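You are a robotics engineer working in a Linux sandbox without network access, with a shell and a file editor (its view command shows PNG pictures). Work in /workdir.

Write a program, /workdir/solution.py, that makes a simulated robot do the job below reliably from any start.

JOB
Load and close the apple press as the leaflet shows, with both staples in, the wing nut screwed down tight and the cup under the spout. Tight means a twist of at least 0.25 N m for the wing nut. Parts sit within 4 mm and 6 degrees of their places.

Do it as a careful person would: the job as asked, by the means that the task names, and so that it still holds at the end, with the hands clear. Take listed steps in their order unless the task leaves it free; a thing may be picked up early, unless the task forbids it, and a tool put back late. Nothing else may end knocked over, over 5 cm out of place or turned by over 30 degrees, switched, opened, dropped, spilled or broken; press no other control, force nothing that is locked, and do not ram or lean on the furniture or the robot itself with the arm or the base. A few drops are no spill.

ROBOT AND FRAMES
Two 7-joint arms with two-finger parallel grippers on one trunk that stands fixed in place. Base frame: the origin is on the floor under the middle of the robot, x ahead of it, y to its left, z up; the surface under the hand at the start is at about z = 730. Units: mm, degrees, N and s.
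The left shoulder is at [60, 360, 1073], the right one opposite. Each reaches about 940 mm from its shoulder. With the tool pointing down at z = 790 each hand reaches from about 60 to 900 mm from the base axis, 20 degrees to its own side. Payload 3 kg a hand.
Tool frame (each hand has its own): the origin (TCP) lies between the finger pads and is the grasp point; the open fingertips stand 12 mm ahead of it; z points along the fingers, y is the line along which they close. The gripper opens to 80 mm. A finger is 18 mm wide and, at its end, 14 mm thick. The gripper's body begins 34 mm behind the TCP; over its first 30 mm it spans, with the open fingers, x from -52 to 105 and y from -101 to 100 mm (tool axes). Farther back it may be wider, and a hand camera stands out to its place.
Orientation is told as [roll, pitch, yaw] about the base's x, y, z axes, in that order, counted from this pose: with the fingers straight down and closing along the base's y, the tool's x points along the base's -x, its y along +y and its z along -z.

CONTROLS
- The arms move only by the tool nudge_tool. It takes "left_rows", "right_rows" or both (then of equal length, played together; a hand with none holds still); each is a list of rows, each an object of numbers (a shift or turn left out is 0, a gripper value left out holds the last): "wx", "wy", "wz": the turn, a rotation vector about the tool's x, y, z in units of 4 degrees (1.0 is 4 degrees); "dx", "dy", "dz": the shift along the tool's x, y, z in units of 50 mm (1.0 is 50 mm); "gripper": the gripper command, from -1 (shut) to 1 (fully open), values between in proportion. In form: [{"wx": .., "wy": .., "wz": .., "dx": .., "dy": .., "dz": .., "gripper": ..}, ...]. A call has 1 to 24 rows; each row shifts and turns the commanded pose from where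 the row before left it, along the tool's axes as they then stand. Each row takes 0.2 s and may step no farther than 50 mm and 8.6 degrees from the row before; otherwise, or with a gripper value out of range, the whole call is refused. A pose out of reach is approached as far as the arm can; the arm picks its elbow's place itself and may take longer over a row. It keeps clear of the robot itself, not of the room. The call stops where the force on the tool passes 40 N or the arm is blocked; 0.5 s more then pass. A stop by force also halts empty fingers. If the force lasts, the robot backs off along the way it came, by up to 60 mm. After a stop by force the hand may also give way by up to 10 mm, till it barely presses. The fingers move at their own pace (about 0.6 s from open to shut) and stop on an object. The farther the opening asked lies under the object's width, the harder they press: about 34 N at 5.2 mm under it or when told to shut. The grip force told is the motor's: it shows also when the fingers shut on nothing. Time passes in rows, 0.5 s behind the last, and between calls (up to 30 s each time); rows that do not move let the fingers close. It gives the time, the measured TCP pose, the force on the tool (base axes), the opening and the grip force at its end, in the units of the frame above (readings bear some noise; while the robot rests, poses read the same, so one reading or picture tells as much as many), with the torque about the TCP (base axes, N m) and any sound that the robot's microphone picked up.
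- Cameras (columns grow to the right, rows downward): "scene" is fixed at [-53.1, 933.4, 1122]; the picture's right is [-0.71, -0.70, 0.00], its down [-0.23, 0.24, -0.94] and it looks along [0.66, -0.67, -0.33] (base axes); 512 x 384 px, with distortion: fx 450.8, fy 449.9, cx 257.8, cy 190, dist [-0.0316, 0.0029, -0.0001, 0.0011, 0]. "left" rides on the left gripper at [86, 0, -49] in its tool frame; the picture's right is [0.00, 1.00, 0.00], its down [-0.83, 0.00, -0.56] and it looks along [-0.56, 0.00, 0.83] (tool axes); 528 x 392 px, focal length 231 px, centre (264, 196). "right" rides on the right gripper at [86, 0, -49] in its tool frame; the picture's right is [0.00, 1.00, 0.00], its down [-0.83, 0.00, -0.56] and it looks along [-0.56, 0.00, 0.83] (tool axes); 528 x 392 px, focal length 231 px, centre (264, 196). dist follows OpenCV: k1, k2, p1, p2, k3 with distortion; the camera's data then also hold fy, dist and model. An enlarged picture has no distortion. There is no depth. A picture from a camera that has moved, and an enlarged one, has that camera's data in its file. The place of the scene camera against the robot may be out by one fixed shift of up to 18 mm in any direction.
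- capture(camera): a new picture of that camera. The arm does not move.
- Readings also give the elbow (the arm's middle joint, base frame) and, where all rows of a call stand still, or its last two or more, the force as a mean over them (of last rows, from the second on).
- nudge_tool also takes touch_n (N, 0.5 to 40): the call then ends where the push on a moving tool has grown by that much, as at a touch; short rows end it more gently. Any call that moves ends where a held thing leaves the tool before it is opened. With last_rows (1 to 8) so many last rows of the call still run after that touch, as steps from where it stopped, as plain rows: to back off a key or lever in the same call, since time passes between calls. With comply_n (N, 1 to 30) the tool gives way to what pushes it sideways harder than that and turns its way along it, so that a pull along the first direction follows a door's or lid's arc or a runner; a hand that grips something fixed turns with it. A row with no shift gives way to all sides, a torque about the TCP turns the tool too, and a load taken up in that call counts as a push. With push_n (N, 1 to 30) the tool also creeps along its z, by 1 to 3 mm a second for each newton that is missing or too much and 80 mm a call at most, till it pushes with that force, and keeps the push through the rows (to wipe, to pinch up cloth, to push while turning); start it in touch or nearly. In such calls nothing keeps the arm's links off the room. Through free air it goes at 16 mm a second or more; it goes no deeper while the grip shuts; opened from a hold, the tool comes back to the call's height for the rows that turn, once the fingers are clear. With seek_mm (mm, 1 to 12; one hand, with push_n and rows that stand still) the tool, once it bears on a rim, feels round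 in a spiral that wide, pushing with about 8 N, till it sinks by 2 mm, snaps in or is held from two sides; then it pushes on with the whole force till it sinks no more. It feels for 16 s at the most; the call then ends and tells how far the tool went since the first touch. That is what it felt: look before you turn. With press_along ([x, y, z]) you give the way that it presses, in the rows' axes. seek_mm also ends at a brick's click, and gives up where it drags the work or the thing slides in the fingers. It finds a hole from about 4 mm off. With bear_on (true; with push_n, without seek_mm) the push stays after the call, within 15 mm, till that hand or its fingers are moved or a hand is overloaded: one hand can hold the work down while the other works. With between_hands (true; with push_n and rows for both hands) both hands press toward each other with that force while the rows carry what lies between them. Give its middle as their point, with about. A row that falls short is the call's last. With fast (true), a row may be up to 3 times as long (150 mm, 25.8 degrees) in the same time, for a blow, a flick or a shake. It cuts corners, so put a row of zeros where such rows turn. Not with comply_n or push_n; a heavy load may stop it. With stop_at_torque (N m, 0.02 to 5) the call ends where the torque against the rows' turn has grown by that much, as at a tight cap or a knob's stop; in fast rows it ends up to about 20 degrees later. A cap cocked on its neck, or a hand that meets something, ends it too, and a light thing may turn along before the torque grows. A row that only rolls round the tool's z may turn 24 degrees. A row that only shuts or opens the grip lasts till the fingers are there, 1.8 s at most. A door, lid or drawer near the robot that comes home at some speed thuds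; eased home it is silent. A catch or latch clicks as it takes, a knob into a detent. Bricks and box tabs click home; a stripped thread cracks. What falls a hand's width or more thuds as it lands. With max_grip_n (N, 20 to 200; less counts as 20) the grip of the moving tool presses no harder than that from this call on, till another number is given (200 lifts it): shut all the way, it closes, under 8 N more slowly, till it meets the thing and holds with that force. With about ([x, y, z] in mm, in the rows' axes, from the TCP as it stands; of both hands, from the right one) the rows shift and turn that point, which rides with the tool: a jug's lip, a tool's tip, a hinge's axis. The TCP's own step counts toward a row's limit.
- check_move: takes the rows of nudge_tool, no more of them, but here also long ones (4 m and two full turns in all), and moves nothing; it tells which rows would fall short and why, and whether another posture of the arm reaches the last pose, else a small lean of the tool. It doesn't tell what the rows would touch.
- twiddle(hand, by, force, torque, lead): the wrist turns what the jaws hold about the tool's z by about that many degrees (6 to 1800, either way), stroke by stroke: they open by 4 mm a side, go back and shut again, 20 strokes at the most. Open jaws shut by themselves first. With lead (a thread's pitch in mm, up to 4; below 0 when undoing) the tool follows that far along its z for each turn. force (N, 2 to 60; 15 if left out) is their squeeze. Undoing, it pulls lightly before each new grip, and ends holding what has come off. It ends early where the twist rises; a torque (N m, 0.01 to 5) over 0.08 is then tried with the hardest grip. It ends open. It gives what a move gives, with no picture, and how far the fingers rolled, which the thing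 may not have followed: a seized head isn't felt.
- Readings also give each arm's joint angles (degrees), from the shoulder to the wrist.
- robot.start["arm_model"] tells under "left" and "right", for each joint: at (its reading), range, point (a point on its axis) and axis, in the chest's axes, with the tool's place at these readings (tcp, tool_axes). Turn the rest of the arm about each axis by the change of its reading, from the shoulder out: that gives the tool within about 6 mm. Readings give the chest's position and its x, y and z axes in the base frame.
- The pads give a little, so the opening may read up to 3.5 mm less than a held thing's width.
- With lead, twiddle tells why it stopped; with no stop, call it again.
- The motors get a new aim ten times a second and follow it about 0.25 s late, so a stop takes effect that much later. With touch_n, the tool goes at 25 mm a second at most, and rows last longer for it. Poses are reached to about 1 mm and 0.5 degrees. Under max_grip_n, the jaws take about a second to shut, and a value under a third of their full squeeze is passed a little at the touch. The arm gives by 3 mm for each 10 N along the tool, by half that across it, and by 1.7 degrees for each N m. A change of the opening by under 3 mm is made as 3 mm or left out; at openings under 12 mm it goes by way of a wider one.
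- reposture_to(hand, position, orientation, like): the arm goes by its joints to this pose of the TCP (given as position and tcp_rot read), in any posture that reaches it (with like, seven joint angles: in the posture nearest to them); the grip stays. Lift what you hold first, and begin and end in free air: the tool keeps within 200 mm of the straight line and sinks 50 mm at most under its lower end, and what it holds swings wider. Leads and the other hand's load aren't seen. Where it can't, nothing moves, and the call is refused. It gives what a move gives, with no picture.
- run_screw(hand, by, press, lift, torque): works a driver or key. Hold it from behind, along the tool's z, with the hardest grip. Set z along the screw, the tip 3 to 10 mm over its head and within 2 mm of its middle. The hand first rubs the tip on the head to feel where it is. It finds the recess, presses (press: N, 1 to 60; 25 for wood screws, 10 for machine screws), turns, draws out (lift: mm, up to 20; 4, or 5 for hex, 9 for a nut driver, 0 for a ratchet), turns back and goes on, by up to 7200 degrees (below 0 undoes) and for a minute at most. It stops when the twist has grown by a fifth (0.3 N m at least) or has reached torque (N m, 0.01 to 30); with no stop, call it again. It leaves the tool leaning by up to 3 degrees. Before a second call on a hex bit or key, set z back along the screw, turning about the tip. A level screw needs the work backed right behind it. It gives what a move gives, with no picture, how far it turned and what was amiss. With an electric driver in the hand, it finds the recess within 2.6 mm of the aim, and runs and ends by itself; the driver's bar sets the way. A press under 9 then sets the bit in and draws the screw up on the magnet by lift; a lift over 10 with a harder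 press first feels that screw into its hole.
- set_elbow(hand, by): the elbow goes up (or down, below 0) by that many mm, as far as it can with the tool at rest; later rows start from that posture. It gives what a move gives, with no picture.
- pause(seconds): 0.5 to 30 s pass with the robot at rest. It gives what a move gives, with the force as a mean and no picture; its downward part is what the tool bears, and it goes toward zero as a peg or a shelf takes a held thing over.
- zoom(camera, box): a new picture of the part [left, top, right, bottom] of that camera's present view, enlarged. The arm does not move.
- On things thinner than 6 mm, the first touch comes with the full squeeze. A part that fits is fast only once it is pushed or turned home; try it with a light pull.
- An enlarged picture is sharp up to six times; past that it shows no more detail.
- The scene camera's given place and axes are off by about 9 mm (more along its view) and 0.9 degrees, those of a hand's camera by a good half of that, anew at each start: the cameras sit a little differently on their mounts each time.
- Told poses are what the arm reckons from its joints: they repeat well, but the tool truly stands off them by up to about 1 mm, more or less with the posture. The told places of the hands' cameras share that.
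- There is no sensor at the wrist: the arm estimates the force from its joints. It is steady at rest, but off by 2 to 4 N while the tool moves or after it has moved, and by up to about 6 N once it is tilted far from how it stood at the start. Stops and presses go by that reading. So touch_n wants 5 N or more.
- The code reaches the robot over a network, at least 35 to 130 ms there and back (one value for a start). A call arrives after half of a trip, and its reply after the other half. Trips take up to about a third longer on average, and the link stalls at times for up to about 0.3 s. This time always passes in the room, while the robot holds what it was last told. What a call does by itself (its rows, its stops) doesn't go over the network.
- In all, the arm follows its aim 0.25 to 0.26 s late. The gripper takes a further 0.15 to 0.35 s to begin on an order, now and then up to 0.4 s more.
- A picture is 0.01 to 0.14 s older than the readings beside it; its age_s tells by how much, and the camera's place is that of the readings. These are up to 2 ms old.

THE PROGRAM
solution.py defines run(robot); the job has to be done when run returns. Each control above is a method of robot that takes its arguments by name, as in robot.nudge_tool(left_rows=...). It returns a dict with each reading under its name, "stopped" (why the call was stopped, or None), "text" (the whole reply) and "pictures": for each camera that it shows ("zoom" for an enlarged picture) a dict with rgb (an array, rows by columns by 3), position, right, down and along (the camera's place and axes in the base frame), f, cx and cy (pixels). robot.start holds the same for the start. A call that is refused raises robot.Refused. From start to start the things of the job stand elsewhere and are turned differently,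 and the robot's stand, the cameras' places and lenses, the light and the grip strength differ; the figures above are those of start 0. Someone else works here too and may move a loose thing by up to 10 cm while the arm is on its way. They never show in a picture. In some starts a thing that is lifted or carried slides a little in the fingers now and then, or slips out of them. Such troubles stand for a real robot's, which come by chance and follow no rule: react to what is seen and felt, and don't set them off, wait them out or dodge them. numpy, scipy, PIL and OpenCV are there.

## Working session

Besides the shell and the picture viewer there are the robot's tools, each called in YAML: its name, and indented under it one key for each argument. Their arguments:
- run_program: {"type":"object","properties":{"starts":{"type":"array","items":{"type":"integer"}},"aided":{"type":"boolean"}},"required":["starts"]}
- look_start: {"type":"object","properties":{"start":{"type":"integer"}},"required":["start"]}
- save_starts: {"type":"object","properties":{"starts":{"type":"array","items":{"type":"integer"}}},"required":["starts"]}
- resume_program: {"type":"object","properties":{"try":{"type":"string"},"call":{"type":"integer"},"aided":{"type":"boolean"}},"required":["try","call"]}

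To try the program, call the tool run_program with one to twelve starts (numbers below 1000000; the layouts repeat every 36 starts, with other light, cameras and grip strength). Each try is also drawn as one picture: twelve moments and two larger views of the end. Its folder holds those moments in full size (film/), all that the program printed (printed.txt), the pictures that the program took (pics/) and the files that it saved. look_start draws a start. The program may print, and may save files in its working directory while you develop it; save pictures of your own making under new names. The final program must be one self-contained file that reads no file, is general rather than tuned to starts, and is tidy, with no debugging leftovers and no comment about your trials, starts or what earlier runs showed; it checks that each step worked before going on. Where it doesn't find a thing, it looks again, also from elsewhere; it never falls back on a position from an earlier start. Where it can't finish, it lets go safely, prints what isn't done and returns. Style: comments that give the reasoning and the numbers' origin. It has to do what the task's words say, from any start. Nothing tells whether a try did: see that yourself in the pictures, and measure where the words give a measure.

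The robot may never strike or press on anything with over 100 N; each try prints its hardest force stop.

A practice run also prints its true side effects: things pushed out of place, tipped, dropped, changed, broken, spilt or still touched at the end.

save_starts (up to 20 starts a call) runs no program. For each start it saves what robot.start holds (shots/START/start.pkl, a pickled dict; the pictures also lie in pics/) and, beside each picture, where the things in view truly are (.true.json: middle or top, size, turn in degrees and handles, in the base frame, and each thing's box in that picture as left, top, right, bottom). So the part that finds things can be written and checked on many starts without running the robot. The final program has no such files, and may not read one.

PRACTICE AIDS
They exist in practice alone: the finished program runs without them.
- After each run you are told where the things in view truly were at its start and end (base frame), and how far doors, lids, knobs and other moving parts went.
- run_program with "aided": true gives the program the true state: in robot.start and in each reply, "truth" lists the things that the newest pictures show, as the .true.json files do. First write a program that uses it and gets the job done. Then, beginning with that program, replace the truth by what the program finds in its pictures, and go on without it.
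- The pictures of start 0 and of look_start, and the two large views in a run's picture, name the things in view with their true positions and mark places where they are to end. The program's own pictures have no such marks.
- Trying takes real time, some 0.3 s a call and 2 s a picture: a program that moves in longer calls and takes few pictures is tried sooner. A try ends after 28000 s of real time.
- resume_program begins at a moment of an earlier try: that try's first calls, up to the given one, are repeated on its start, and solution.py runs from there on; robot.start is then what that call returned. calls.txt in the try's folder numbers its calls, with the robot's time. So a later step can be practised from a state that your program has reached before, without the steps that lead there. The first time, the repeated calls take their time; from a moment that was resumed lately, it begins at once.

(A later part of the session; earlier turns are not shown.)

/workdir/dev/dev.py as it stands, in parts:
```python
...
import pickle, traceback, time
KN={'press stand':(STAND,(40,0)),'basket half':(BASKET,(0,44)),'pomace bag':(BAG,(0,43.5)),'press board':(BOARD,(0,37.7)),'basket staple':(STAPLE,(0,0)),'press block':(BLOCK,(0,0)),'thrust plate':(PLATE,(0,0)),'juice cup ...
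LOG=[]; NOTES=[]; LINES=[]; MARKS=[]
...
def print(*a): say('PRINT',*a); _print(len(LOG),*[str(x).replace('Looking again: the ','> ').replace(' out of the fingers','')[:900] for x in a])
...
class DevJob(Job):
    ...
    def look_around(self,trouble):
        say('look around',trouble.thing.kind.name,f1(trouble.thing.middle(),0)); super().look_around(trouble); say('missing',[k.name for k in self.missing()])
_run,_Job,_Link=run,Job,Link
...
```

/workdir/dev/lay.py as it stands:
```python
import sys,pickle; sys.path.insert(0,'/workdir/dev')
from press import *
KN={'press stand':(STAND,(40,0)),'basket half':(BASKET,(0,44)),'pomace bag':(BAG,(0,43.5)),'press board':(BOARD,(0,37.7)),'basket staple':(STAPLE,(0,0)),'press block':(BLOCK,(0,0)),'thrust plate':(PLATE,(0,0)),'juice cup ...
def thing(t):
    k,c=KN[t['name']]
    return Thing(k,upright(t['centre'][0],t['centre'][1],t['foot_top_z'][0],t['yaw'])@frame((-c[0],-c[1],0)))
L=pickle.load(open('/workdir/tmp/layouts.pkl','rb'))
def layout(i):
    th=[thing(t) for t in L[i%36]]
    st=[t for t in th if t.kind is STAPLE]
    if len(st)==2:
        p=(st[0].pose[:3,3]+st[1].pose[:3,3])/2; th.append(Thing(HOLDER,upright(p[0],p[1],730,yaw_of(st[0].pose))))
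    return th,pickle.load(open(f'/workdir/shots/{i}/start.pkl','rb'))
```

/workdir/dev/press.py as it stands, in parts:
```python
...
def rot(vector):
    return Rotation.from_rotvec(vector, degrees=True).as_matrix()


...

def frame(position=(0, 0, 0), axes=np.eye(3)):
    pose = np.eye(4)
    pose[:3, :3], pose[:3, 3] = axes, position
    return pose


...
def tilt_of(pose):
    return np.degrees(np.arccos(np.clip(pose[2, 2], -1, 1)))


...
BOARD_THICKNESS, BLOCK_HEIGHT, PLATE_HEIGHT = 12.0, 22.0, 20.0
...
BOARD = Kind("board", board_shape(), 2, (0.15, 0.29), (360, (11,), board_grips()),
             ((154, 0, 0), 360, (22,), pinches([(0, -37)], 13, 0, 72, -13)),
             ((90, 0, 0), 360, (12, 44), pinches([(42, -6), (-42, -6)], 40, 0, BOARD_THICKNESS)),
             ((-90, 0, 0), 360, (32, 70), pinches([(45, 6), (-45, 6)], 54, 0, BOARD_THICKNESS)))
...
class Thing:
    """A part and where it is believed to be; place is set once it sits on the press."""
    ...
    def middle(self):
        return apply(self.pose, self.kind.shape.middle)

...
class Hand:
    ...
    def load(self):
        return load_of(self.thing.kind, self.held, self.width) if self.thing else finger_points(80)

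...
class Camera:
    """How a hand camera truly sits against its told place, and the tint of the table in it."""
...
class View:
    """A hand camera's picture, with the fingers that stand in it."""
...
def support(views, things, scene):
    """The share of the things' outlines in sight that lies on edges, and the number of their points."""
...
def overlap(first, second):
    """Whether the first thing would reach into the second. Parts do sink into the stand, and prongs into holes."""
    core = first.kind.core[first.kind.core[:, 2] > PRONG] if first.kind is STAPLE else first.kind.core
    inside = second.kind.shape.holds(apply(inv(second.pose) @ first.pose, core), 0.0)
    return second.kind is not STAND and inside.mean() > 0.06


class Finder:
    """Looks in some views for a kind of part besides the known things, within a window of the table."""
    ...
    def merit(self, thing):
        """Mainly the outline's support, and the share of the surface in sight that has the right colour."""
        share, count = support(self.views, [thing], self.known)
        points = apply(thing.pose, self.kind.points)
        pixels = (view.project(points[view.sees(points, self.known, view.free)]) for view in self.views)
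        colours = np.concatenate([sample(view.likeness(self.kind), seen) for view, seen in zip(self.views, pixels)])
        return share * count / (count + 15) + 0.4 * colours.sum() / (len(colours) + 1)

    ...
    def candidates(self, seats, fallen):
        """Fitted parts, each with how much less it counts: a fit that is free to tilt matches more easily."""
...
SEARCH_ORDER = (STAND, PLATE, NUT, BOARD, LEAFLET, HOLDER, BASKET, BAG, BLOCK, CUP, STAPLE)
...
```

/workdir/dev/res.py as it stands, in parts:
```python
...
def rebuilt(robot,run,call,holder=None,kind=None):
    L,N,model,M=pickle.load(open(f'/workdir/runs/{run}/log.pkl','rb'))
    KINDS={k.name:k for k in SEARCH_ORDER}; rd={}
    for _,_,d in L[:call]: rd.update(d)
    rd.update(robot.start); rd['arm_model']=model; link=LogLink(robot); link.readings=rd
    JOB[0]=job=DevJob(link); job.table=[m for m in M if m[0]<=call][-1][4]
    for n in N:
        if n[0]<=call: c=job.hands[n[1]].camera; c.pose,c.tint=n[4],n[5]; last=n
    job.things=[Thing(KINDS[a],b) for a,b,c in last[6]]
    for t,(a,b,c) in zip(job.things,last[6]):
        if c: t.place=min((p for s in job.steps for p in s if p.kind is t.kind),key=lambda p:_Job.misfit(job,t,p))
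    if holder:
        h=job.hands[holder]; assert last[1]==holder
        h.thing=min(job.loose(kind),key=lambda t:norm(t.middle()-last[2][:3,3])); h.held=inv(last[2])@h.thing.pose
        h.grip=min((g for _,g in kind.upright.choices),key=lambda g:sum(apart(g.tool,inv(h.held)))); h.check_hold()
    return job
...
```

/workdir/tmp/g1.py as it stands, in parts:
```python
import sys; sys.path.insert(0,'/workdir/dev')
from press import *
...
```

View /workdir/tmp/a.png

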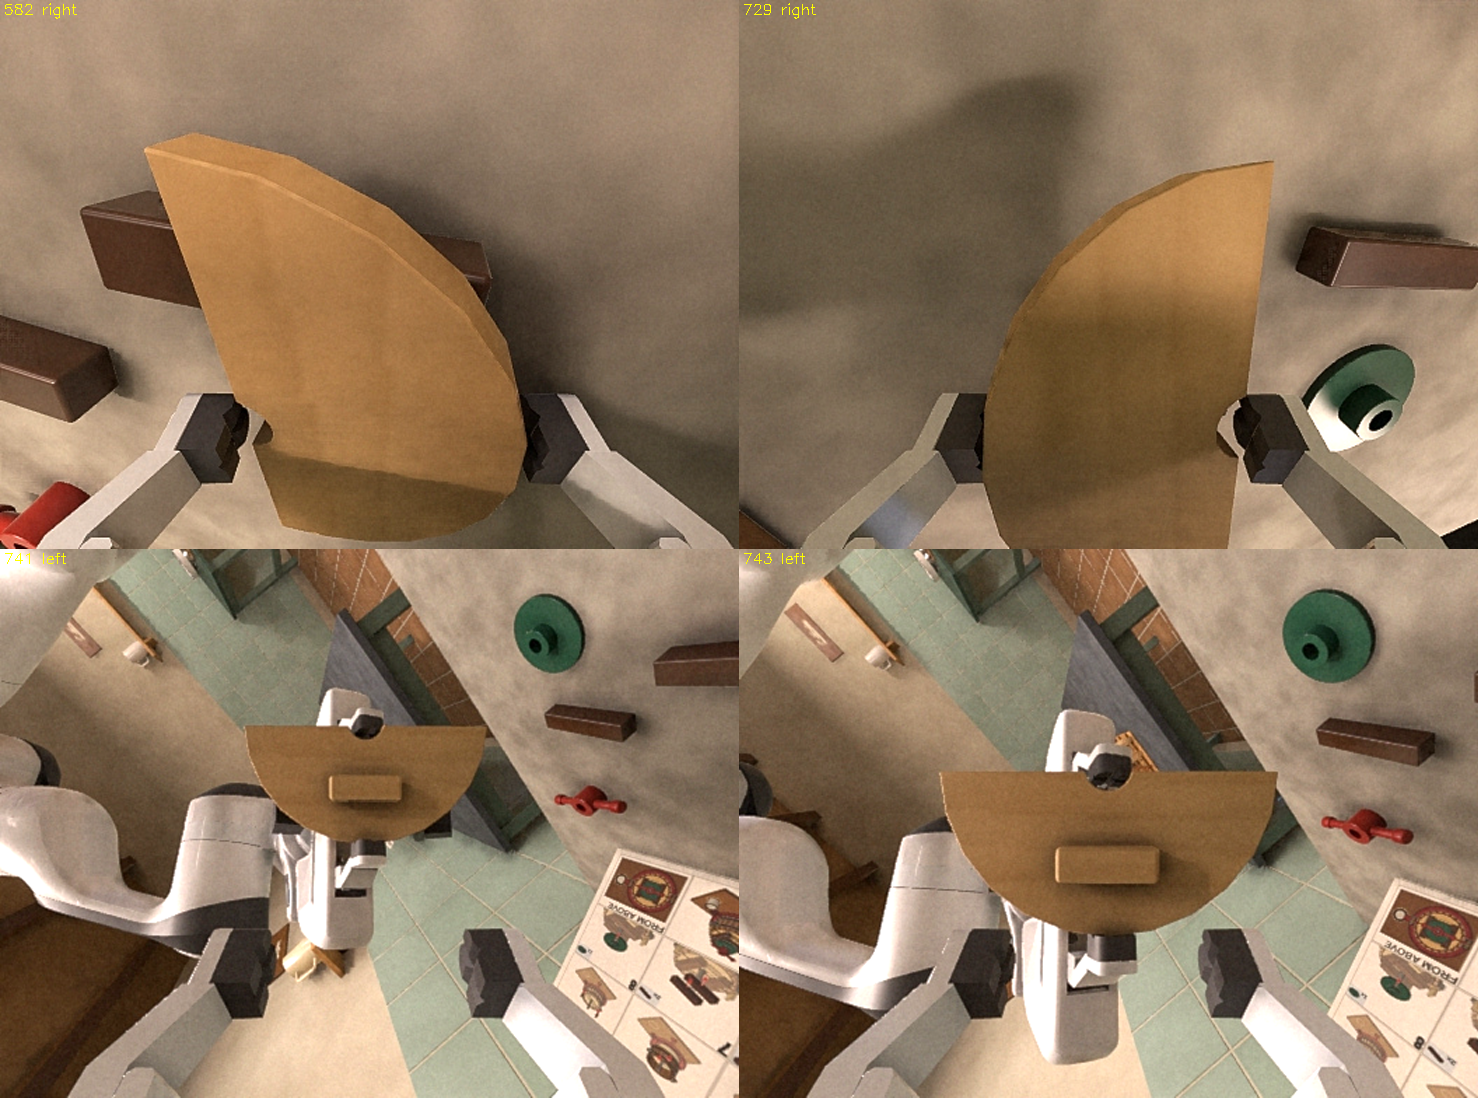

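```bash
cd /workdir; export OMP_NUM_THREADS=1 OPENBLAS_NUM_THREADS=1; for s in 306 302 305 309; do echo "--- $s"; grep -n "PRINT\|find\|==" runs/051_start$s/dev.txt | tail -42 | head -9 | cut -c1-220; tail -3 runs/051_start$s/printed.txt | cut -c1-200; done
```

```text
--- 306
3:45 == bag rest 0 left lean 15 roll 0.0 skew 0 cost 2.0 place [807.0, 592.0, 767.0] grip [26.0, 42.0, 60.0] t 71.6
21:75 == bag rest 0 left lean 0 roll 0 skew 0 cost 4.0 TABLE [839.0, 305.0, 767.0] grip [0.0, 44.0, 66.0] t 139.8
28:104 == bag rest 0 right lean -25 roll 0.0 skew 0 cost 1.7 place [472.0, -290.0, 767.0] grip [-26.0, 42.0, 61.0] t 182.6
50:140 PRINT Looking again: a bag seems to have been pushed out of its place.
56:160 == basket half rest 0 left lean 45 roll 0.0 skew 0 cost 3.3 place [674.0, 550.0, 774.0] grip [22.0, 76.0, 88.0] t 275.2
64:179 PRINT Looking again: the basket half slipped out of the fingers.
69:196    find basket half 61 s [(np.float64(1.16), 1, [712.0, 556.0, 771.0], 'err [-0.4, -0.1, 0.2] -0.1 tilt 89.9/90')]
71:196 == basket half rest 0 left lean 52 roll 0.0 skew 0 cost 3.6 place [423.0, 526.0, 774.0] grip [0.0, 79.0, 87.0] t 329.6
91:223 == basket half rest 1 left lean 20 roll 0 skew 0 cost 7.1 TABLE [712.0, 556.0, 771.0] grip [79.0, 5.0, 25.0] t 394.6
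675 Looking again: no grip brings the board to where it has to go.
692 Giving up: the board does not get into its place.
695 Not done, since these are not in place: board, board, block, block, block, block, thrust plate, wing nut, cup.
--- 302
3:45 == bag rest 0 left lean -15 roll 0.0 skew 0 cost 1.8 place [827.0, 577.0, 767.0] grip [26.0, 42.0, 60.0] t 73.5
11:63 PRINT Looking again: the bag was DROPPED.
15:80    find bag 61 s [(np.float64(1.1), 0, [795.0, 547.0, 767.0], 'err [-0.6, 0.7, 0.2] -0.1 tilt 0.0/0')]
17:80 == bag rest 0 left lean -25 roll 0.0 skew 0 cost 1.8 place [795.0, 547.0, 767.0] grip [26.0, 42.0, 61.0] t 159.4
25:99 PRINT Looking again: the bag was DROPPED.
29:117    find bag 35 s [(np.float64(1.2), 0, [586.0, 308.0, 853.0], 'err [-0.5, 0.5, -0.7] -0.2 tilt 8.4/8')]
31:117 == bag rest 0 left lean -15 roll 0.0 skew 0 cost 1.5 place [586.0, 308.0, 853.0] grip [26.0, 42.0, 60.0] t 243.5
50:153 == bag rest 0 left lean -15 roll 0.0 skew 0 cost 5.5 place [853.0, 318.0, 767.0] grip [26.0, 42.0, 60.0] t 317.6
52:162 PRINT Looking again: the bag does not show where it was.
886 Looking again: no grip brings the board to where it has to go.
909 Giving up: the board does not get into its place.
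915 Not done, since these are not in place: board, block, block, block, block, thrust plate, wing nut, cup.
--- 305
3:46 == bag rest 0 left lean -25 roll 0.0 skew 0 cost 1.6 place [781.0, 222.0, 767.0] grip [26.0, 42.0, 61.0] t 78.0
9:66 PRINT Looking again: the bag was DROPPED.
12:87    find bag 101 s [(np.float64(1.18), 1, [474.0, 161.0, 844.0], 'err [-0.4, -1.0, 0.9] 179.8 tilt 102.4/77'), (np.float64(0.84), 1, [547.0, 158.0, 759.0], 'err [73.2, -4.1, -83.9] 87.4 tilt 90.0/77')]
14:87 PRINT Looking again: no grip brings the bag to where it has to go.
18:105 PRINT Looking again: no grip brings the bag to where it has to go.
22:122 PRINT Looking again: no grip brings the bag to where it has to go.
27:139 PRINT Looking again: no grip brings the bag to where it has to go.
31:156 PRINT Looking again: no grip brings the bag to where it has to go.
35:173 PRINT Looking again: no grip brings the bag to where it has to go.
207 Looking again: no grip brings the bag to where it has to go.
224 Giving up: the bag does not get into its place.
230 Not done, since these are not in place: bag, bag, basket half, basket half, staple, staple, board, board, block, block, block, block, thrust plate, wing nut, cup.
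--- 309
3:46 == bag rest 0 left lean 15 roll 0.0 skew 0 cost 2.1 place [841.0, 670.0, 767.0] grip [-26.0, 42.0, 60.0] t 76.8
22:77 == bag rest 0 left lean 15 roll 0.0 skew 0 cost 2.1 place [814.0, 247.0, 767.0] grip [26.0, 42.0, 60.0] t 157.8
43:110 == basket half rest 0 left lean 52 roll 0.0 skew 0 cost 3.7 place [569.0, 532.0, 774.0] grip [0.0, 79.0, 87.0] t 209.2
63:154 == basket half rest 0 left lean 45 roll 0.0 skew 0 cost 6.3 place [811.0, 435.0, 774.0] grip [-22.0, 76.0, 88.0] t 269.6
86:184 == staple rest 0 left lean 0 roll 0.0 skew 0 cost 0.6 place [514.0, 729.0, 764.0] grip [2.0, 0.0, 53.0] t 318.5
108:222 == staple rest 0 left lean 20 roll 0.0 skew 0 cost 1.3 place [570.0, 757.0, 764.0] grip [2.0, 0.0, 55.0] t 372.9
131:262 == board rest 0 left lean 0 roll 0.0 skew 0 cost 0.8 place [646.0, 17.0, 744.0] grip [0.0, 41.0, 26.0] t 435.9
152:298 == board rest 0 left lean -20 roll 0.0 skew 0 cost 3.5 TABLE [770.0, -6.0, 744.0] grip [0.0, 41.0, 28.0] t 489.4
159:322 PRINT Looking again: the board was DROPPED.
609 > wing nut was DROPPED.
708 Giving up: the wing nut is not to be seen.
711 Not done, since these are not in place: wing nut, cup.
```

```bash
cd /workdir; export OMP_NUM_THREADS=1 OPENBLAS_NUM_THREADS=1; for s in 306 302 305 309; do echo "--- $s"; grep -n "find\|DROPPED" runs/051_start$s/dev.txt | tail -3 | cut -c1-260; done; cat > tmp/lk.py <<'E'
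# usage: lk.py  RUN:x,y,z ...   crops of the last 4 pictures around a point
import sys,pickle; sys.path.insert(0,'/workdir/dev')
from press import *
rows=[]
for arg in sys.argv[1:]:
    run,p=arg.split(':')[:2]; p=np.array(p.split(','),float); hi=int(arg.split(':')[2]) if arg.count(':')>1 else 10**9
    LOG=pickle.load(open(f'/workdir/runs/{run}/log.pkl','rb'))[0]; ims=[]
    for i,(t,a,d) in list(enumerate(LOG))[:hi][::-1]:
        if t!='capture': continue
        for k,q in d['pictures'].items():
            im=cv2.imdecode(q['rgb'],1)[...,::-1]; ax=np.array([q['right'],q['down'],q['along']]); l=ax@(p-q['position']); u=np.int32(l[:2]/l[2]*q['f']+[q['cx'],q['cy']]); h=int(110*q['f']/l[2])
            if l[2]<50 or not (20<u[0]<508 and 20<u[1]<330): continue
            im=cv2.copyMakeBorder(np.uint8(np.clip(im*1.3,0,255)),*[500]*4,cv2.BORDER_CONSTANT)[u[1]+500-h:u[1]+500+h,u[0]+500-h:u[0]+500+h]
            im=cv2.resize(im,(330,330),interpolation=cv2.INTER_CUBIC); cv2.putText(im,f'{run[-3:]} {i+1}',(3,14),0,0.5,(0,255,255),1); ims.append(im)
        if len(ims)==4: break
    while len(ims)<4: ims.append(np.zeros((330,330,3),np.uint8))
    rows.append(np.hstack(ims))
cv2.imwrite('/workdir/tmp/a.png',np.vstack(rows))
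E
python3 tmp/lk.py 051_start306:663,276,908 051_start302:633,90,762 051_start305:474,162,843 051_start309:464,137,782:630
```

```text
--- 306
163:401    find staple 29 s [(np.float64(0.86), 1, [689.0, 507.0, 734.0], 'err [-0.5, -0.4, -0.5] -0.6 tilt 90.0/92')]
224:545 PRINT Looking again: the board was DROPPED.
233:562    find board 49 s [(np.float64(1.15), 1, [663.0, 276.0, 892.0], 'err [-0.8, -0.0, -15.8] 139.1 tilt 179.8/0')]
--- 302
245:622    find board 65 s [(np.float64(1.09), 0, [596.0, -20.0, 751.0], 'err [-0.1, 0.8, 0.1] -0.2 tilt 8.7/9')]
255:647 PRINT Looking again: the board was DROPPED.
262:668    find board 49 s [(np.float64(1.2), 1, [633.0, 91.0, 745.0], 'err [-0.6, 1.3, -16.7] 90.8 tilt 179.3/0')]
--- 305
9:66 PRINT Looking again: the bag was DROPPED.
12:87    find bag 101 s [(np.float64(1.18), 1, [474.0, 161.0, 844.0], 'err [-0.4, -1.0, 0.9] 179.8 tilt 102.4/77'), (np.float64(0.84), 1, [547.0, 158.0, 759.0], 'err [73.2, -4.1, -83.9] 87.4 tilt 90.0/77')]
--- 309
325:625    find wing nut 17 s []
329:670    find wing nut 203 s []
331:708    find wing nut 159 s []
```

View /workdir/tmp/a.png

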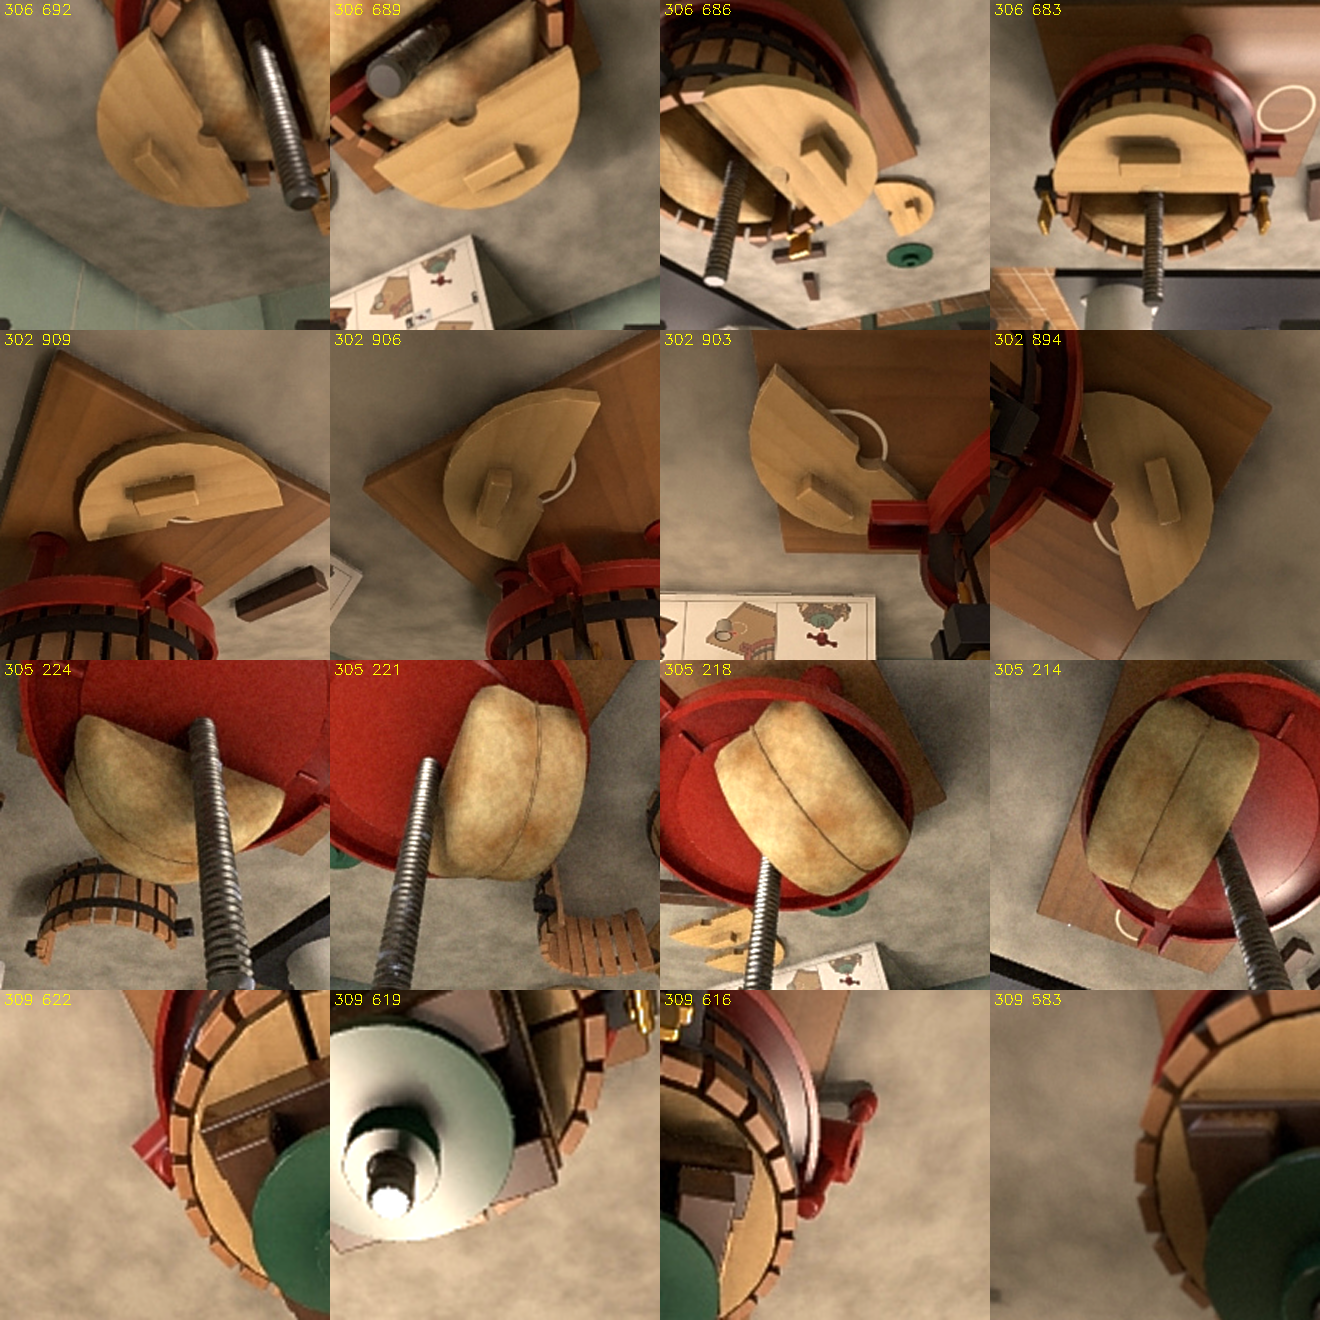

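```bash
cd /workdir; export OMP_NUM_THREADS=1 OPENBLAS_NUM_THREADS=1; cat tmp/reg.py; cat dev/logs.py | head -60
```

```text
import sys,pickle,glob,time; sys.path.insert(0,'/workdir/dev')
from press import *
KINDS={k.name:k for k in SEARCH_ORDER}; part=int(sys.argv[1]); want=sys.argv[2].split(',')
files=sorted(glob.glob('/workdir/runs/0[34]*/log.pkl'))
for f in files[part::2]:
    d=pickle.load(open(f,'rb'))
    if len(d)<4: continue
    LOG,NOTES,model,MARKS=d
    for m in MARKS:
        if len(m)!=8: continue
        n,notes,name,known,table,window,seats,fallen=m
        if not fallen or name not in want or len(notes)>5: continue
        vs=[]
        for k in notes:
            i,hand,pose,w,cp,tint,_=NOTES[k]; c=Camera(); c.pose,c.tint=cp,tint
            p=dict(LOG[i-1][2]['pictures'][hand]); p['rgb']=cv2.imdecode(p['rgb'],1); vs.append(View(p,c,pose,w))
        kn=[Thing(KINDS[a],b) for a,b,c in known]; kind=KINDS[name]
        fi=Finder(vs,kind,kn,table,window)
        c=sorted([(fi.merit(t)-dd,t) for t,dd in fi.candidates(seats,True)],key=lambda p:-p[0])
        c=[(a,t) for a,t in c if not any(overlap(t,o) for o in kn)]
        best={}
        for a,t in c: best.setdefault(kind.rests.index(t.rest),(a,t))
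        top=c[0][1] if c else None
        print(f.split('/')[-2],n,name,' '.join(f"r{r}:{a:.2f}{'' if norm(t.middle()-top.middle())<30 else '*'}" for r,(a,t) in best.items()),flush=True)
import sys,pickle,glob; sys.path.insert(0,'/workdir/dev')
from lay import *
def load(run):
    return pickle.load(open(glob.glob(f'/workdir/runs/{run}/log.pkl')[0] if glob.glob(f'/workdir/runs/{run}/log.pkl') else glob.glob(f'/workdir/runs/{run}*/log.pkl')[0],'rb'))
def montage(ims,cols,name='/workdir/tmp/a.png',gamma=0.75):
    ims=[(255*(np.asarray(i)[...,::-1]/255.)**gamma).astype(np.uint8) for i in ims]
    while len(ims)%cols: ims.append(np.zeros_like(ims[0]))
    cv2.imwrite(name,np.vstack([np.hstack(ims[i:i+cols]) for i in range(0,len(ims),cols)]))
def label(im,t):
    im=np.ascontiguousarray(im).copy(); cv2.putText(im,str(t),(3,14),0,0.5,(255,255,0),1); return im
def things_in(truths):
    th=[]
    for tr in truths:
        for t in tr:
            if t['name'] in KN:
                x=thing(t)
                if not any(y.kind is x.kind and norm(y.middle()-x.middle())<15 for y in th): th.append(x)
    st=[t for t in th if t.kind is STAPLE]
    if len(st)==2:
        p=(st[0].pose[:3,3]+st[1].pose[:3,3])/2; th.append(Thing(HOLDER,upright(p[0],p[1],730,yaw_of(st[0].pose))))
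    return th
def survey(LOG,notes):
    ns=[n for n in notes if n[1]=='survey']
    return [(n[2],LOG[n[0]-1][2]['pictures'][n[2]],n[6],n[7]) for n in ns],things_in([LOG[n[0]-1][2]['truth'] for n in ns])
def draw(view,things,scene=None,scale=2,gamma=0.8):
    im=cv2.resize(view.rgb,None,fx=scale,fy=scale,interpolation=cv2.INTER_CUBIC).copy()
    im=(255*(im/255.)**gamma).astype(np.uint8)
    m=cv2.resize(view.free,None,fx=scale,fy=scale)<0.5; im[m]=(im[m]*0.8+[0,0,50]).astype(np.uint8)
    for t in things:
        P,px,n=view.trace(t,things if scene is None else scene)
        for u in px: cv2.circle(im,tuple(int(x) for x in np.round(((u+.5)*scale-.5)*4)),4,(0,255,0),-1,cv2.LINE_AA,2)
    return im
def mkview(pic,cam,tool,w):
    v=View(pic,cam,tool,w); v.rgb=pic['rgb']; return v
def f1(v,n=1): return np.round(np.array(v,float),n).tolist()
def six(T): return np.r_[T[:3,3],rotvec(T[:3,:3])]
RUNS=['018_start%d'%s for s in (40,41,42,43,44,45,47,48)]
def shots(LOG,notes,cams,tags=None,kinds=None):
    holder=[t for t in survey(LOG,notes)[1] if t.kind is HOLDER]
    for n in notes:
        if (tags is None or n[1] in tags) and (kinds is None or n[3] in kinds):
            r=LOG[n[0]-1][2]; th=[]
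            for t in r['truth']:
                if t['name'] in KN:
                    x=thing(t); x.tilt=t['tilt']; x.truth=t; th.append(x)
            for h in holder: h.tilt=0
            yield n,mkview(r['pictures'][n[2]],cams[n[2]],n[6],n[7]),th+holder
def refcams(run):
    d=pickle.load(open('/workdir/tmp/refcams.pkl','rb'))[run]; cams={h:Camera() for h in HANDS}
    for h in HANDS: cams[h].pose=d[h]
    return cams
KINDS={k.name:k for k in (STAND,LEAFLET,HOLDER,BAG,BASKET,STAPLE,BOARD,BLOCK,PLATE,NUT,CUP)}
def view_at(LOG,n,cams=None):
    "n = note of the 019+ format"
    pic=dict(LOG[n[0]-1][2]['pictures'][n[1]]); pic['rgb']=cv2.imdecode(pic['rgb'],1)
    if cams: cam=cams[n[1]]
    else: cam=Camera(); cam.pose,cam.tint=n[4],n[5]
    v=mkview(pic,cam,n[2],n[3]); v.truth=LOG[n[0]-1][2].get('truth',[]); v.call=n[0]; return v
def scene_at(n):
    th=[]
```

```bash
cd /workdir; for f in runs/0{19,2,3,4,5}*/dev.txt; do awk -v f=$f '/ == /{last=$0} /PRINT.*slipped out/{split(last,a," "); sub(/runs\//,"",f); sub(/\/dev.txt/,"",f); printf "%s %s +%d ", f, $0, $1-a[1]; getline; while($0 !~ /look around/ && (getline)>0); printf "| %s ", $0; n=0; while($0 !~ /   find /&& n++<14 && (getline)>0); print "|", $0}' $f; done 2>/dev/null | sed 's/PRINT Looking again: the //; s/slipped out of the fingers.//; s/look around//; s/np.float64//g; s/  */ /g' | cut -c1-175
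```

```text
019_start39 60 bag +16 | 998 PRINT Not done: staple not in place; board not in place; board not in place; block not in place; block not in place; block not in place; block not
019_start41 483 block +13 | 1802 PRINT Not done: cup not in place. | 1802 PRINT Not done: cup not in place.
019_start43 84 bag +14 | 764 PRINT The press is loaded and closed, the cup is under the spout. | 764 PRINT The press is loaded and closed, the cup is under the spout.
022_start96 89 bag +13 | 92 bag [928.0, 367.0, 805.0] | 107 find bag 27 s [((1.14), 0, [948.0, 372.0, 767.0], 'err [-0.3, -1.4, 0.0] 0.1 tilt 0.0/0')]
022_start96 526 board +18 | 529 board [430.0, 291.0, 872.0] | 547 find board 15 s [((1.03), 0, [403.0, 291.0, 744.0], 'err [0.2, -1.3, -0.4] -0.6 tilt 0.0/0')]
022_start96 656 block +14 | 659 block [602.0, -20.0, 846.0] | 677 find leaflet 1 s []
022_start96 796 thrust plate +14 | 799 thrust plate [519.0, -191.0, 780.0] | 817 find thrust plate 3 s [((1.03), 0, [520.0, -193.0, 740.0], 'err [-0.1, -1.5, 0.0] -0.0 tilt 0.
024_start96 92 bag +19 | 95 bag [892.0, 383.0, 872.0] | 112 find bag 15 s [((1.15), 0, [925.0, 375.0, 767.0], 'err [-1.0, -0.3, 0.0] -0.5 tilt 0.0/0')]
024_start96 259 staple +14 | 262 staple [738.0, 714.0, 804.0] | 276 find staple 4 s [((0.93), 0, [738.0, 713.0, 764.0], 'err [0.1, -0.6, 0.0] 0.3 tilt 0.0/0')]
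024_start96 371 board +16 | 374 board [699.0, -25.0, 842.0] | 392 find board 11 s [((1.05), 0, [694.0, -26.0, 744.0], 'err [0.1, -1.5, -0.4] -0.2 tilt 0.0/0')]
024_start96 448 board +20 | 451 board [697.0, 15.0, 848.0] | 476 find board 11 s [((1.13), 0, [723.0, -8.0, 744.0], 'err [-0.2, -1.1, -0.4] -0.3 tilt 0.0/0')]
025_start101 100 bag +16 | 103 bag [869.0, 117.0, 803.0] | 131 find staple holder 0 s []
027_start101 98 bag +19 | 101 bag [869.0, 119.0, 791.0] | 129 find bag 40 s [((1.09), 0, [878.0, 117.0, 767.0], 'err [-0.8, -0.9, 0.0] -0.1 tilt 0.0/0')]
027_start101 147 bag +18 | 150 bag [878.0, 119.0, 807.0] | 181 find bag 23 s [((1.06), 0, [876.0, 123.0, 767.0], 'err [-0.4, -1.4, 0.0] -0.3 tilt 0.0/0')]
027_start101 614 block +21 | 617 block [573.0, -97.0, 845.0] | 636 find block 7 s [((0.9), 0, [568.0, -132.0, 741.0], 'err [1.2, -2.1, -0.2] -0.1 tilt 0.0/0')]
027_start130 244 basket half +18 | 247 basket half [775.0, 204.0, 897.0] | 269 find basket half 59 s [((1.02), 1, [882.0, 183.0, 770.0], 'err [0.4, -2.0, -1.0] 0.4 tilt 90.0/9
027_start130 396 staple +20 | 399 staple [630.0, 271.0, 933.0] | 419 find staple 8 s [((0.98), 1, [624.0, 261.0, 742.0], 'err [0.3, -1.4, 0.4] -2.7 tilt 70.1/69')]
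027_start130 565 board +15 | 568 board [639.0, -192.0, 783.0] | 583 find board 8 s [((1.12), 0, [635.0, -190.0, 744.0], 'err [0.3, -0.9, -0.4] 0.1 tilt 0.0/0')]
027_start135 453 block +14 | 456 block [629.0, -273.0, 781.0] | 470 find block 3 s [((1.0), 0, [630.0, -274.0, 741.0], 'err [0.1, 0.2, -0.2] -0.1 tilt 0.0/0')]
028_start144 474 staple +16 | 477 staple [657.0, 660.0, 804.0] | 491 find staple 3 s [((0.92), 0, [657.0, 661.0, 764.0], 'err [-0.3, -0.4, 0.0] 2.3 tilt 0.0/0')]
028_start144 905 block +19 | 908 block [459.0, 350.0, 857.0] | 929 find block 6 s [((1.01), 0, [447.0, 378.0, 741.0], 'err [-0.4, -0.7, -0.2] 0.0 tilt 0.0/0')]
029_start146 185 bag +18 | 188 bag [760.0, 394.0, 868.0] | 206 find bag 16 s [((1.04), 2, [733.0, 415.0, 757.0], 'err [-0.6, -1.3, -2.0] -5.4 tilt 92.9/90')]
029_start146 423 staple +17 | 426 staple [616.0, 446.0, 863.0] | 440 find staple 6 s [((0.93), 1, [592.0, 586.0, 734.0], 'err [0.1, -0.8, -0.5] 0.4 tilt 90.0/92')]
029_start146 527 staple +20 | 530 staple [323.0, -51.0, 841.0] | 548 find staple 2 s [((0.88), 1, [326.0, -32.0, 734.0], 'err [-0.2, -1.1, -0.5] -0.9 tilt 90.0/92')]
036_start181 95 bag +17 | 98 bag [760.0, 551.0, 871.0] | 115 find bag 19 s [((1.02), 0, [805.0, 605.0, 767.0], 'err [0.2, -0.3, 0.0] 0.1 tilt 0.0/0')]
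036_start181 450 block +19 | 453 block [586.0, 55.0, 877.0] | 471 find block 6 s [((0.98), 0, [557.0, -3.0, 741.0], 'err [-0.6, -1.1, -0.2] -0.5 tilt 0.0/0')]
036_start181 528 block +15 | 531 block [364.0, 156.0, 779.0] | 549 find block 6 s [((0.97), 0, [366.0, 157.0, 741.0], 'err [0.0, -1.3, -0.2] -0.6 tilt 0.0/0')]
036_start181 670 wing nut +15 | 673 wing nut [618.0, -158.0, 785.0] | 691 find wing nut 4 s [((0.99), 0, [604.0, -165.0, 745.0], 'err [-1.0, -0.4, 0.0] -0.3 tilt 0.0/0')]
037_start195 329 board +18 | 332 board [692.0, -124.0, 782.0] | 350 find board 11 s [((1.09), 0, [692.0, -125.0, 744.0], 'err [-1.2, -1.2, -0.4] 0.4 tilt 0.0/0')]
037_start198 381 board +15 | 384 board [647.0, -19.0, 784.0] | 402 find board 11 s [((1.04), 0, [645.0, -19.0, 744.0], 'err [-0.1, 0.1, -0.4] 0.6 tilt 0.0/0')]
037_start198 420 board +18 | 423 board [645.0, -20.0, 783.0] | 441 find board 10 s [((1.05), 0, [644.0, -17.0, 744.0], 'err [-0.6, 0.3, -0.4] -0.2 tilt 0.0/0')]
037_start200 94 bag +17 | 97 bag [742.0, 402.0, 873.0] | 110 find bag 12 s [((1.12), 1, [742.0, 417.0, 758.0], 'err [-0.5, 0.3, -0.3] -179.4 tilt 90.0/90')]
038_start187 268 board +13 | 271 board [640.0, -150.0, 783.0] | 289 find board 14 s [((1.1), 0, [637.0, -150.0, 744.0], 'err [-2.2, 0.2, -0.4] -0.4 tilt 0.0/0')]
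038_start187 310 board +21 | 313 board [643.0, -94.0, 847.0] | 331 find board 11 s [((1.12), 0, [633.0, -143.0, 744.0], 'err [-2.5, 0.9, -0.4] -0.2 tilt 0.0/0')]
038_start187 592 wing nut +18 | 595 wing nut [687.0, -113.0, 879.0] | 615 find wing nut 10 s [((0.98), 1, [671.0, -146.0, 748.0], 'err [-2.3, -0.5, -0.4] -8.2 tilt 84.9/90')]
038_start187 689 wing nut +25 | 689 wing nut [502.0, -175.0, 1060.0] | 708 find wing nut 4 s []
038_start196 276 board +14 | 279 board [697.0, -42.0, 783.0] | 297 find board 16 s [((1.11), 0, [694.0, -44.0, 744.0], 'err [-1.5, -1.2, -0.4] -0.4 tilt 0.0/0')]
038_start199 170 basket half +14 | 173 basket half [864.0, 292.0, 814.0] | 200 find basket half 63 s [((1.08), 0, [827.0, 320.0, 774.0], 'err [0.6, -0.3, -0.1] -0.0 tilt 0.0/0
038_start199 366 board +23 | 369 board [614.0, 56.0, 876.0] | 390 find board 16 s [((1.08), 0, [603.0, 51.0, 744.0], 'err [0.6, -0.8, -0.4] -0.4 tilt 0.0/0')]
038_start199 865 cup +14 | 868 cup [669.0, 566.0, 792.0] | 881 find cup 4 s [((0.85), 1, [676.0, 489.0, 755.0], 'err [0.8, -0.6, 0.9] 0.0 tilt 84.6/86')]
038_start199 899 cup +18 | 902 cup [655.0, 428.0, 862.0] | 921 find cup 8 s [((0.71), 1, [678.0, 579.0, 755.0], 'err [-0.1, -0.0, 0.9] -0.0 tilt 84.6/86')]
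038_start201 515 block +19 | 518 block [630.0, 308.0, 912.0] | 543 find block 9 s [((0.98), 0, [615.0, 301.0, 741.0], 'err [-0.7, -0.0, -0.2] -0.1 tilt 0.0/180')]
038_start201 820 cup +15 | 823 cup [380.0, 501.0, 793.0] | 841 find cup 7 s [((0.93), 0, [381.0, 500.0, 752.0], 'err [-0.4, 0.0, 0.2] 0.0 tilt 0.0/0')]
039_start300 491 thrust plate +17 | 494 thrust plate [639.0, -349.0, 780.0] | 508 find thrust plate 3 s [((1.16), 0, [639.0, -348.0, 740.0], '')]
039_start300 521 thrust plate +13 | 524 thrust plate [639.0, -348.0, 781.0] | 538 find thrust plate 3 s [((1.14), 0, [641.0, -348.0, 740.0], '')]
039_start304 60 bag +14 | 63 bag [715.0, 602.0, 872.0] | 77 find bag 29 s [((1.13), 0, [719.0, 620.0, 767.0], '')]
039_start304 184 basket half +13 | 187 basket half [391.0, 552.0, 814.0] | 201 find basket half 32 s [((1.02), 0, [386.0, 557.0, 774.0], '')]
039_start305 459 block +21 | 462 block [340.0, -87.0, 827.0] | 485 find block 11 s [((1.06), 0, [361.0, -110.0, 741.0], '')]
039_start305 742 cup +22 | 745 cup [383.0, 270.0, 947.0] | 773 find cup 8 s []
039_start306 93 bag +16 | 96 bag [838.0, 306.0, 871.0] | 114 find bag 55 s [((1.14), 0, [839.0, 304.0, 767.0], '')]
039_start306 594 wing nut +20 | 597 wing nut [533.0, -160.0, 850.0] | 612 find wing nut 4 s [((0.99), 0, [563.0, -165.0, 745.0], '')]
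039_start307 91 bag +15 | 94 bag [753.0, 440.0, 875.0] | 116 find bag 45 s [((1.11), 0, [759.0, 473.0, 767.0], '')]
039_start307 378 board +17 | 381 board [741.0, -94.0, 784.0] | 396 find board 30 s [((1.04), 0, [741.0, -93.0, 744.0], '')]
039_start309 346 board +16 | 349 board [699.0, -62.0, 830.0] | 367 find board 23 s [((1.06), 0, [699.0, -63.0, 744.0], '')]
039_start310 152 basket half +18 | 155 basket half [488.0, 347.0, 878.0] | 171 find basket half 59 s [((0.94), 1, [464.0, 300.0, 770.0], '')]
039_start310 285 basket half +17 | 288 basket half [493.0, 392.0, 878.0] | 303 find basket half 63 s [((1.01), 1, [470.0, 284.0, 773.0], '')]
039_start310 439 staple +15 | 442 staple [683.0, 595.0, 800.0] | 455 find staple 3 s [((0.94), 0, [684.0, 598.0, 764.0], '')]
039_start310 651 block +21 | 654 block [381.0, 22.0, 857.0] | 677 find block 7 s [((0.88), 1, [378.0, 6.0, 742.0], '')]
039_start310 790 block +34 | 793 block [537.0, -164.0, 1001.0] | 815 find block 5 s [((0.86), 1, [518.0, -40.0, 759.0], '')]
045_start300 260 basket half +17 | 263 basket half [406.0, 496.0, 815.0] | 277 find basket half 73 s [((1.06), 0, [395.0, 473.0, 774.0], 'err [-0.9, -0.5, -0.1] -0.2 tilt 0.0/
045_start300 1012 cup +20 | 1015 cup [475.0, 649.0, 856.0] | 1028 find cup 3 s [((0.81), 0, [353.0, 496.0, 752.0], 'err [-1.6, -0.3, 0.2] -0.0 tilt 0.0/0')]
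045_start303 345 basket half +32 | 348 basket half [482.0, -35.0, 877.0] | 363 find basket half 74 s [((1.04), 1, [599.0, -67.0, 770.0], 'err [0.1, -0.3, -1.0] -0.5 tilt 90.0/
045_start307 495 board +17 | 498 board [557.0, -31.0, 848.0] | 513 find board 14 s [((1.0), 0, [577.0, -42.0, 744.0], 'err [2.1, -0.9, -0.4] -0.6 tilt 0.0/0')]
045_start307 650 block +21 | 653 block [574.0, -229.0, 842.0] | 668 find block 4 s [((0.94), 0, [551.0, -185.0, 741.0], '')]
045_start307 755 thrust plate +18 | 758 thrust plate [649.0, -33.0, 874.0] | 773 find thrust plate 4 s [((0.91), 0, [649.0, -61.0, 740.0], 'err [1.3, -1.3, 0.0] -0.0 tilt 0.0/
045_start307 790 thrust plate +17 | 793 thrust plate [648.0, -60.0, 779.0] | 811 find thrust plate 3 s [((0.96), 0, [649.0, -61.0, 740.0], 'err [0.6, -0.6, 0.0] -0.0 tilt 0.0/
045_start310 245 bag +17 | 248 bag [930.0, 495.0, 850.0] | 263 find bag 20 s [((1.14), 2, [869.0, 508.0, 758.0], 'err [0.6, -0.0, -1.6] -174.5 tilt 88.1/90')]
045_start310 756 block +22 | 759 block [414.0, 25.0, 897.0] | 780 find block 8 s [((0.92), 1, [437.0, 5.0, 750.0], 'err [0.8, -0.2, -1.5] -83.9 tilt 91.7/93')]
045_start321 60 bag +14 | 63 bag [882.0, 681.0, 807.0] | 78 find bag 30 s [((1.14), 0, [863.0, 699.0, 767.0], 'err [-0.2, -0.6, 0.2] 0.3 tilt 0.0/0')]
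047_start324 61 bag +15 | 64 bag [653.0, 437.0, 807.0] | 78 find bag 12 s [((1.19), 0, [651.0, 430.0, 767.0], 'err [-1.1, 0.0, 0.2] 0.1 tilt 0.0/0')]
047_start324 89 bag +11 | 92 bag [652.0, 431.0, 809.0] | 106 find bag 12 s [((1.19), 0, [660.0, 417.0, 767.0], 'err [-0.1, 0.1, 0.2] 0.3 tilt 0.0/0')]
047_start333 270 staple +13 | 273 staple [301.0, 349.0, 786.0] | 287 find staple 5 s [((0.94), 2, [301.0, 349.0, 746.0], 'err [1.3, -0.3, -0.5] 0.4 tilt 101.5/102')]
047_start333 808 board +21 | 811 board [656.0, -82.0, 873.0] | 826 find board 18 s [((1.08), 3, [643.0, -43.0, 764.0], 'err [1.2, -0.3, -0.6] -0.1 tilt 89.9/90')]
051_start304 349 staple +14 | 352 staple [640.0, 626.0, 805.0] | 365 find staple 10 s [((0.92), 0, [639.0, 626.0, 764.0], 'err [-0.6, -1.5, -0.0] 0.1 tilt 0.0/0')]
051_start306 179 basket half +19 | 182 basket half [673.0, 549.0, 864.0] | 196 find basket half 61 s [((1.16), 1, [712.0, 556.0, 771.0], 'err [-0.4, -0.1, 0.2] -0.1 tilt 89.9/
```

```bash
cd /workdir; export OMP_NUM_THREADS=1 OPENBLAS_NUM_THREADS=1; cat > tmp/mk.py <<'E'
import sys,pickle,glob,time; sys.path.insert(0,'/workdir/dev')
from press import *
KINDS={k.name:k for k in SEARCH_ORDER}
def marks(pattern,want,maxviews=5):
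    for f in sorted(glob.glob(f'/workdir/runs/{pattern}/log.pkl')):
        d=pickle.load(open(f,'rb'))
        if len(d)<4: continue
        LOG,NOTES,model,MARKS=d
        for m in MARKS:
            if len(m)!=8: continue
            n,notes,name,known,table,window,seats,fallen=m
            if not fallen or name not in want or len(notes)>maxviews: continue
            def make(notes=notes,name=name,known=known,table=table,window=window,NOTES=NOTES,LOG=LOG):
                vs=[]
                for k in notes:
                    i,hand,pose,w,cp,tint,_=NOTES[k]; c=Camera(); c.pose,c.tint=cp,tint
                    p=dict(LOG[i-1][2]['pictures'][hand]); p['rgb']=cv2.imdecode(p['rgb'],1); vs.append(View(p,c,pose,w)); vs[-1].rgb=p['rgb']; vs[-1].n=i
                return Finder(vs,KINDS[name],[Thing(KINDS[a],b) for a,b,c in known],table,window)
            truth=[t for k in notes for t in LOG[NOTES[k][0]-1][2].get('truth',[])]
            yield f.split('/')[-2],n,name,make,seats,truth
E
cat > tmp/t1.py <<'E'
from mk import *
FLIP=frame((0,0,BOARD_THICKNESS-0.4),rot([0,180,0]))
for run,n,name,make,seats,truth in marks(sys.argv[1],['board']):
    fi=make()
    c=sorted([(fi.merit(t)-dd,t) for t,dd in fi.candidates(seats,True)],key=lambda p:-p[0])
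    c=[(a,t) for a,t in c if not any(overlap(t,o) for o in fi.known)]
    a,t=c[0]; tw=Thing(BOARD,t.pose@FLIP)
    s1,c1=support(fi.views,[t],fi.known); s2,c2=support(fi.views,[tw],fi.known)
    tr=min([x for x in truth if x['name']=='press board'] or [dict(centre=np.zeros(3),tilt=-1)],key=lambda x:norm(x['centre']-t.middle()))
    print(run,n,'rest',BOARD.rests.index(t.rest),f"tilt {tilt_of(t.pose):.0f} true {tr['tilt']} merit {a:.2f} s {s1:.2f} {c1} twin {s2:.2f} {c2} ev {(s1-.3)*c1:.0f} {(s2-.3)*c2:.0f} ev.4 {(s1-.4)*c1:.0f} {(s2-.4)*c2:.0f}",[(BOARD.rests.index(t.rest),round(a,2)) for a,t in c[1:4]],flush=True)
E
cd tmp; (timeout 560 python3 t1.py '051_start30[1-6]' > t1a.txt 2>&1 &) ; timeout 560 python3 t1.py '051_start3[01][89123]' > t1b.txt 2>&1; cat t1a.txt t1b.txt | sed 's/np.float64//g'
```

```text
051_start301 544 rest 0 tilt 0 true 0 merit 1.06 s 0.71 717 twin 0.77 525 ev 296 246 ev.4 224 193 [(0, (1.06)), (0, (1.06)), (0, (0.83))]
051_start302 622 rest 0 tilt 9 true 9 merit 1.02 s 0.72 811 twin 0.77 598 ev 340 278 ev.4 259 218 [(0, (1.02)), (0, (0.77)), (0, (0.62))]
051_start302 668 rest 1 tilt 179 true 0 merit 1.14 s 0.88 330 twin 0.78 516 ev 190 248 ev.4 157 197 [(0, (1.07)), (0, (1.05)), (1, (0.89))]
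051_start306 562 rest 1 tilt 180 true 0 merit 1.09 s 0.79 590 twin 0.70 800 ev 288 317 ev.4 229 237 [(0, (1.0)), (0, (0.76)), (0, (0.74))]
051_start301 544 rest 0 tilt 0 true 0 merit 1.06 s 0.71 717 twin 0.77 525 ev 296 246 ev.4 224 193 [(0, (1.06)), (0, (1.06)), (0, (0.83))]
051_start302 622 rest 0 tilt 9 true 9 merit 1.02 s 0.72 811 twin 0.77 598 ev 340 278 ev.4 259 218 [(0, (1.02)), (0, (0.77)), (0, (0.62))]
051_start302 668 rest 1 tilt 179 true 0 merit 1.14 s 0.88 330 twin 0.78 516 ev 190 248 ev.4 157 197 [(0, (1.07)), (0, (1.05)), (1, (0.89))]
051_start308 544 rest 0 tilt 15 true 15 merit 1.07 s 0.77 793 twin 0.82 585 ev 371 304 ev.4 291 245 [(0, (0.73)), (0, (0.69)), (0, (0.6))]
051_start308 584 rest 1 tilt 153 true 153 merit 1.08 s 0.80 355 twin 0.59 492 ev 178 144 ev.4 143 94 [(1, (1.08)), (0, (0.81)), (1, (0.75))]
051_start308 658 rest 1 tilt 171 true 171 merit 1.15 s 0.86 625 twin 0.63 848 ev 348 278 ev.4 286 194 [(1, (1.15)), (0, (0.94)), (1, (0.83))]
051_start308 695 rest 1 tilt 154 true 153 merit 1.17 s 0.82 580 twin 0.59 777 ev 301 227 ev.4 243 150 [(1, (1.17)), (1, (1.17)), (1, (1.17))]
051_start309 339 rest 0 tilt 0 true 0 merit 1.07 s 0.72 821 twin 0.77 614 ev 342 287 ev.4 260 225 [(0, (1.07)), (0, (1.07)), (0, (0.73))]
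051_start311 643 rest 0 tilt 0 true 0 merit 1.06 s 0.71 760 twin 0.80 566 ev 314 281 ev.4 238 225 [(0, (1.06)), (0, (1.06)), (0, (1.0))]
051_start312 570 rest 1 tilt 173 true 172 merit 0.98 s 0.72 207 twin 0.52 285 ev 86 64 ev.4 65 36 [(0, (0.87)), (1, (0.75)), (0, (0.69))]
```

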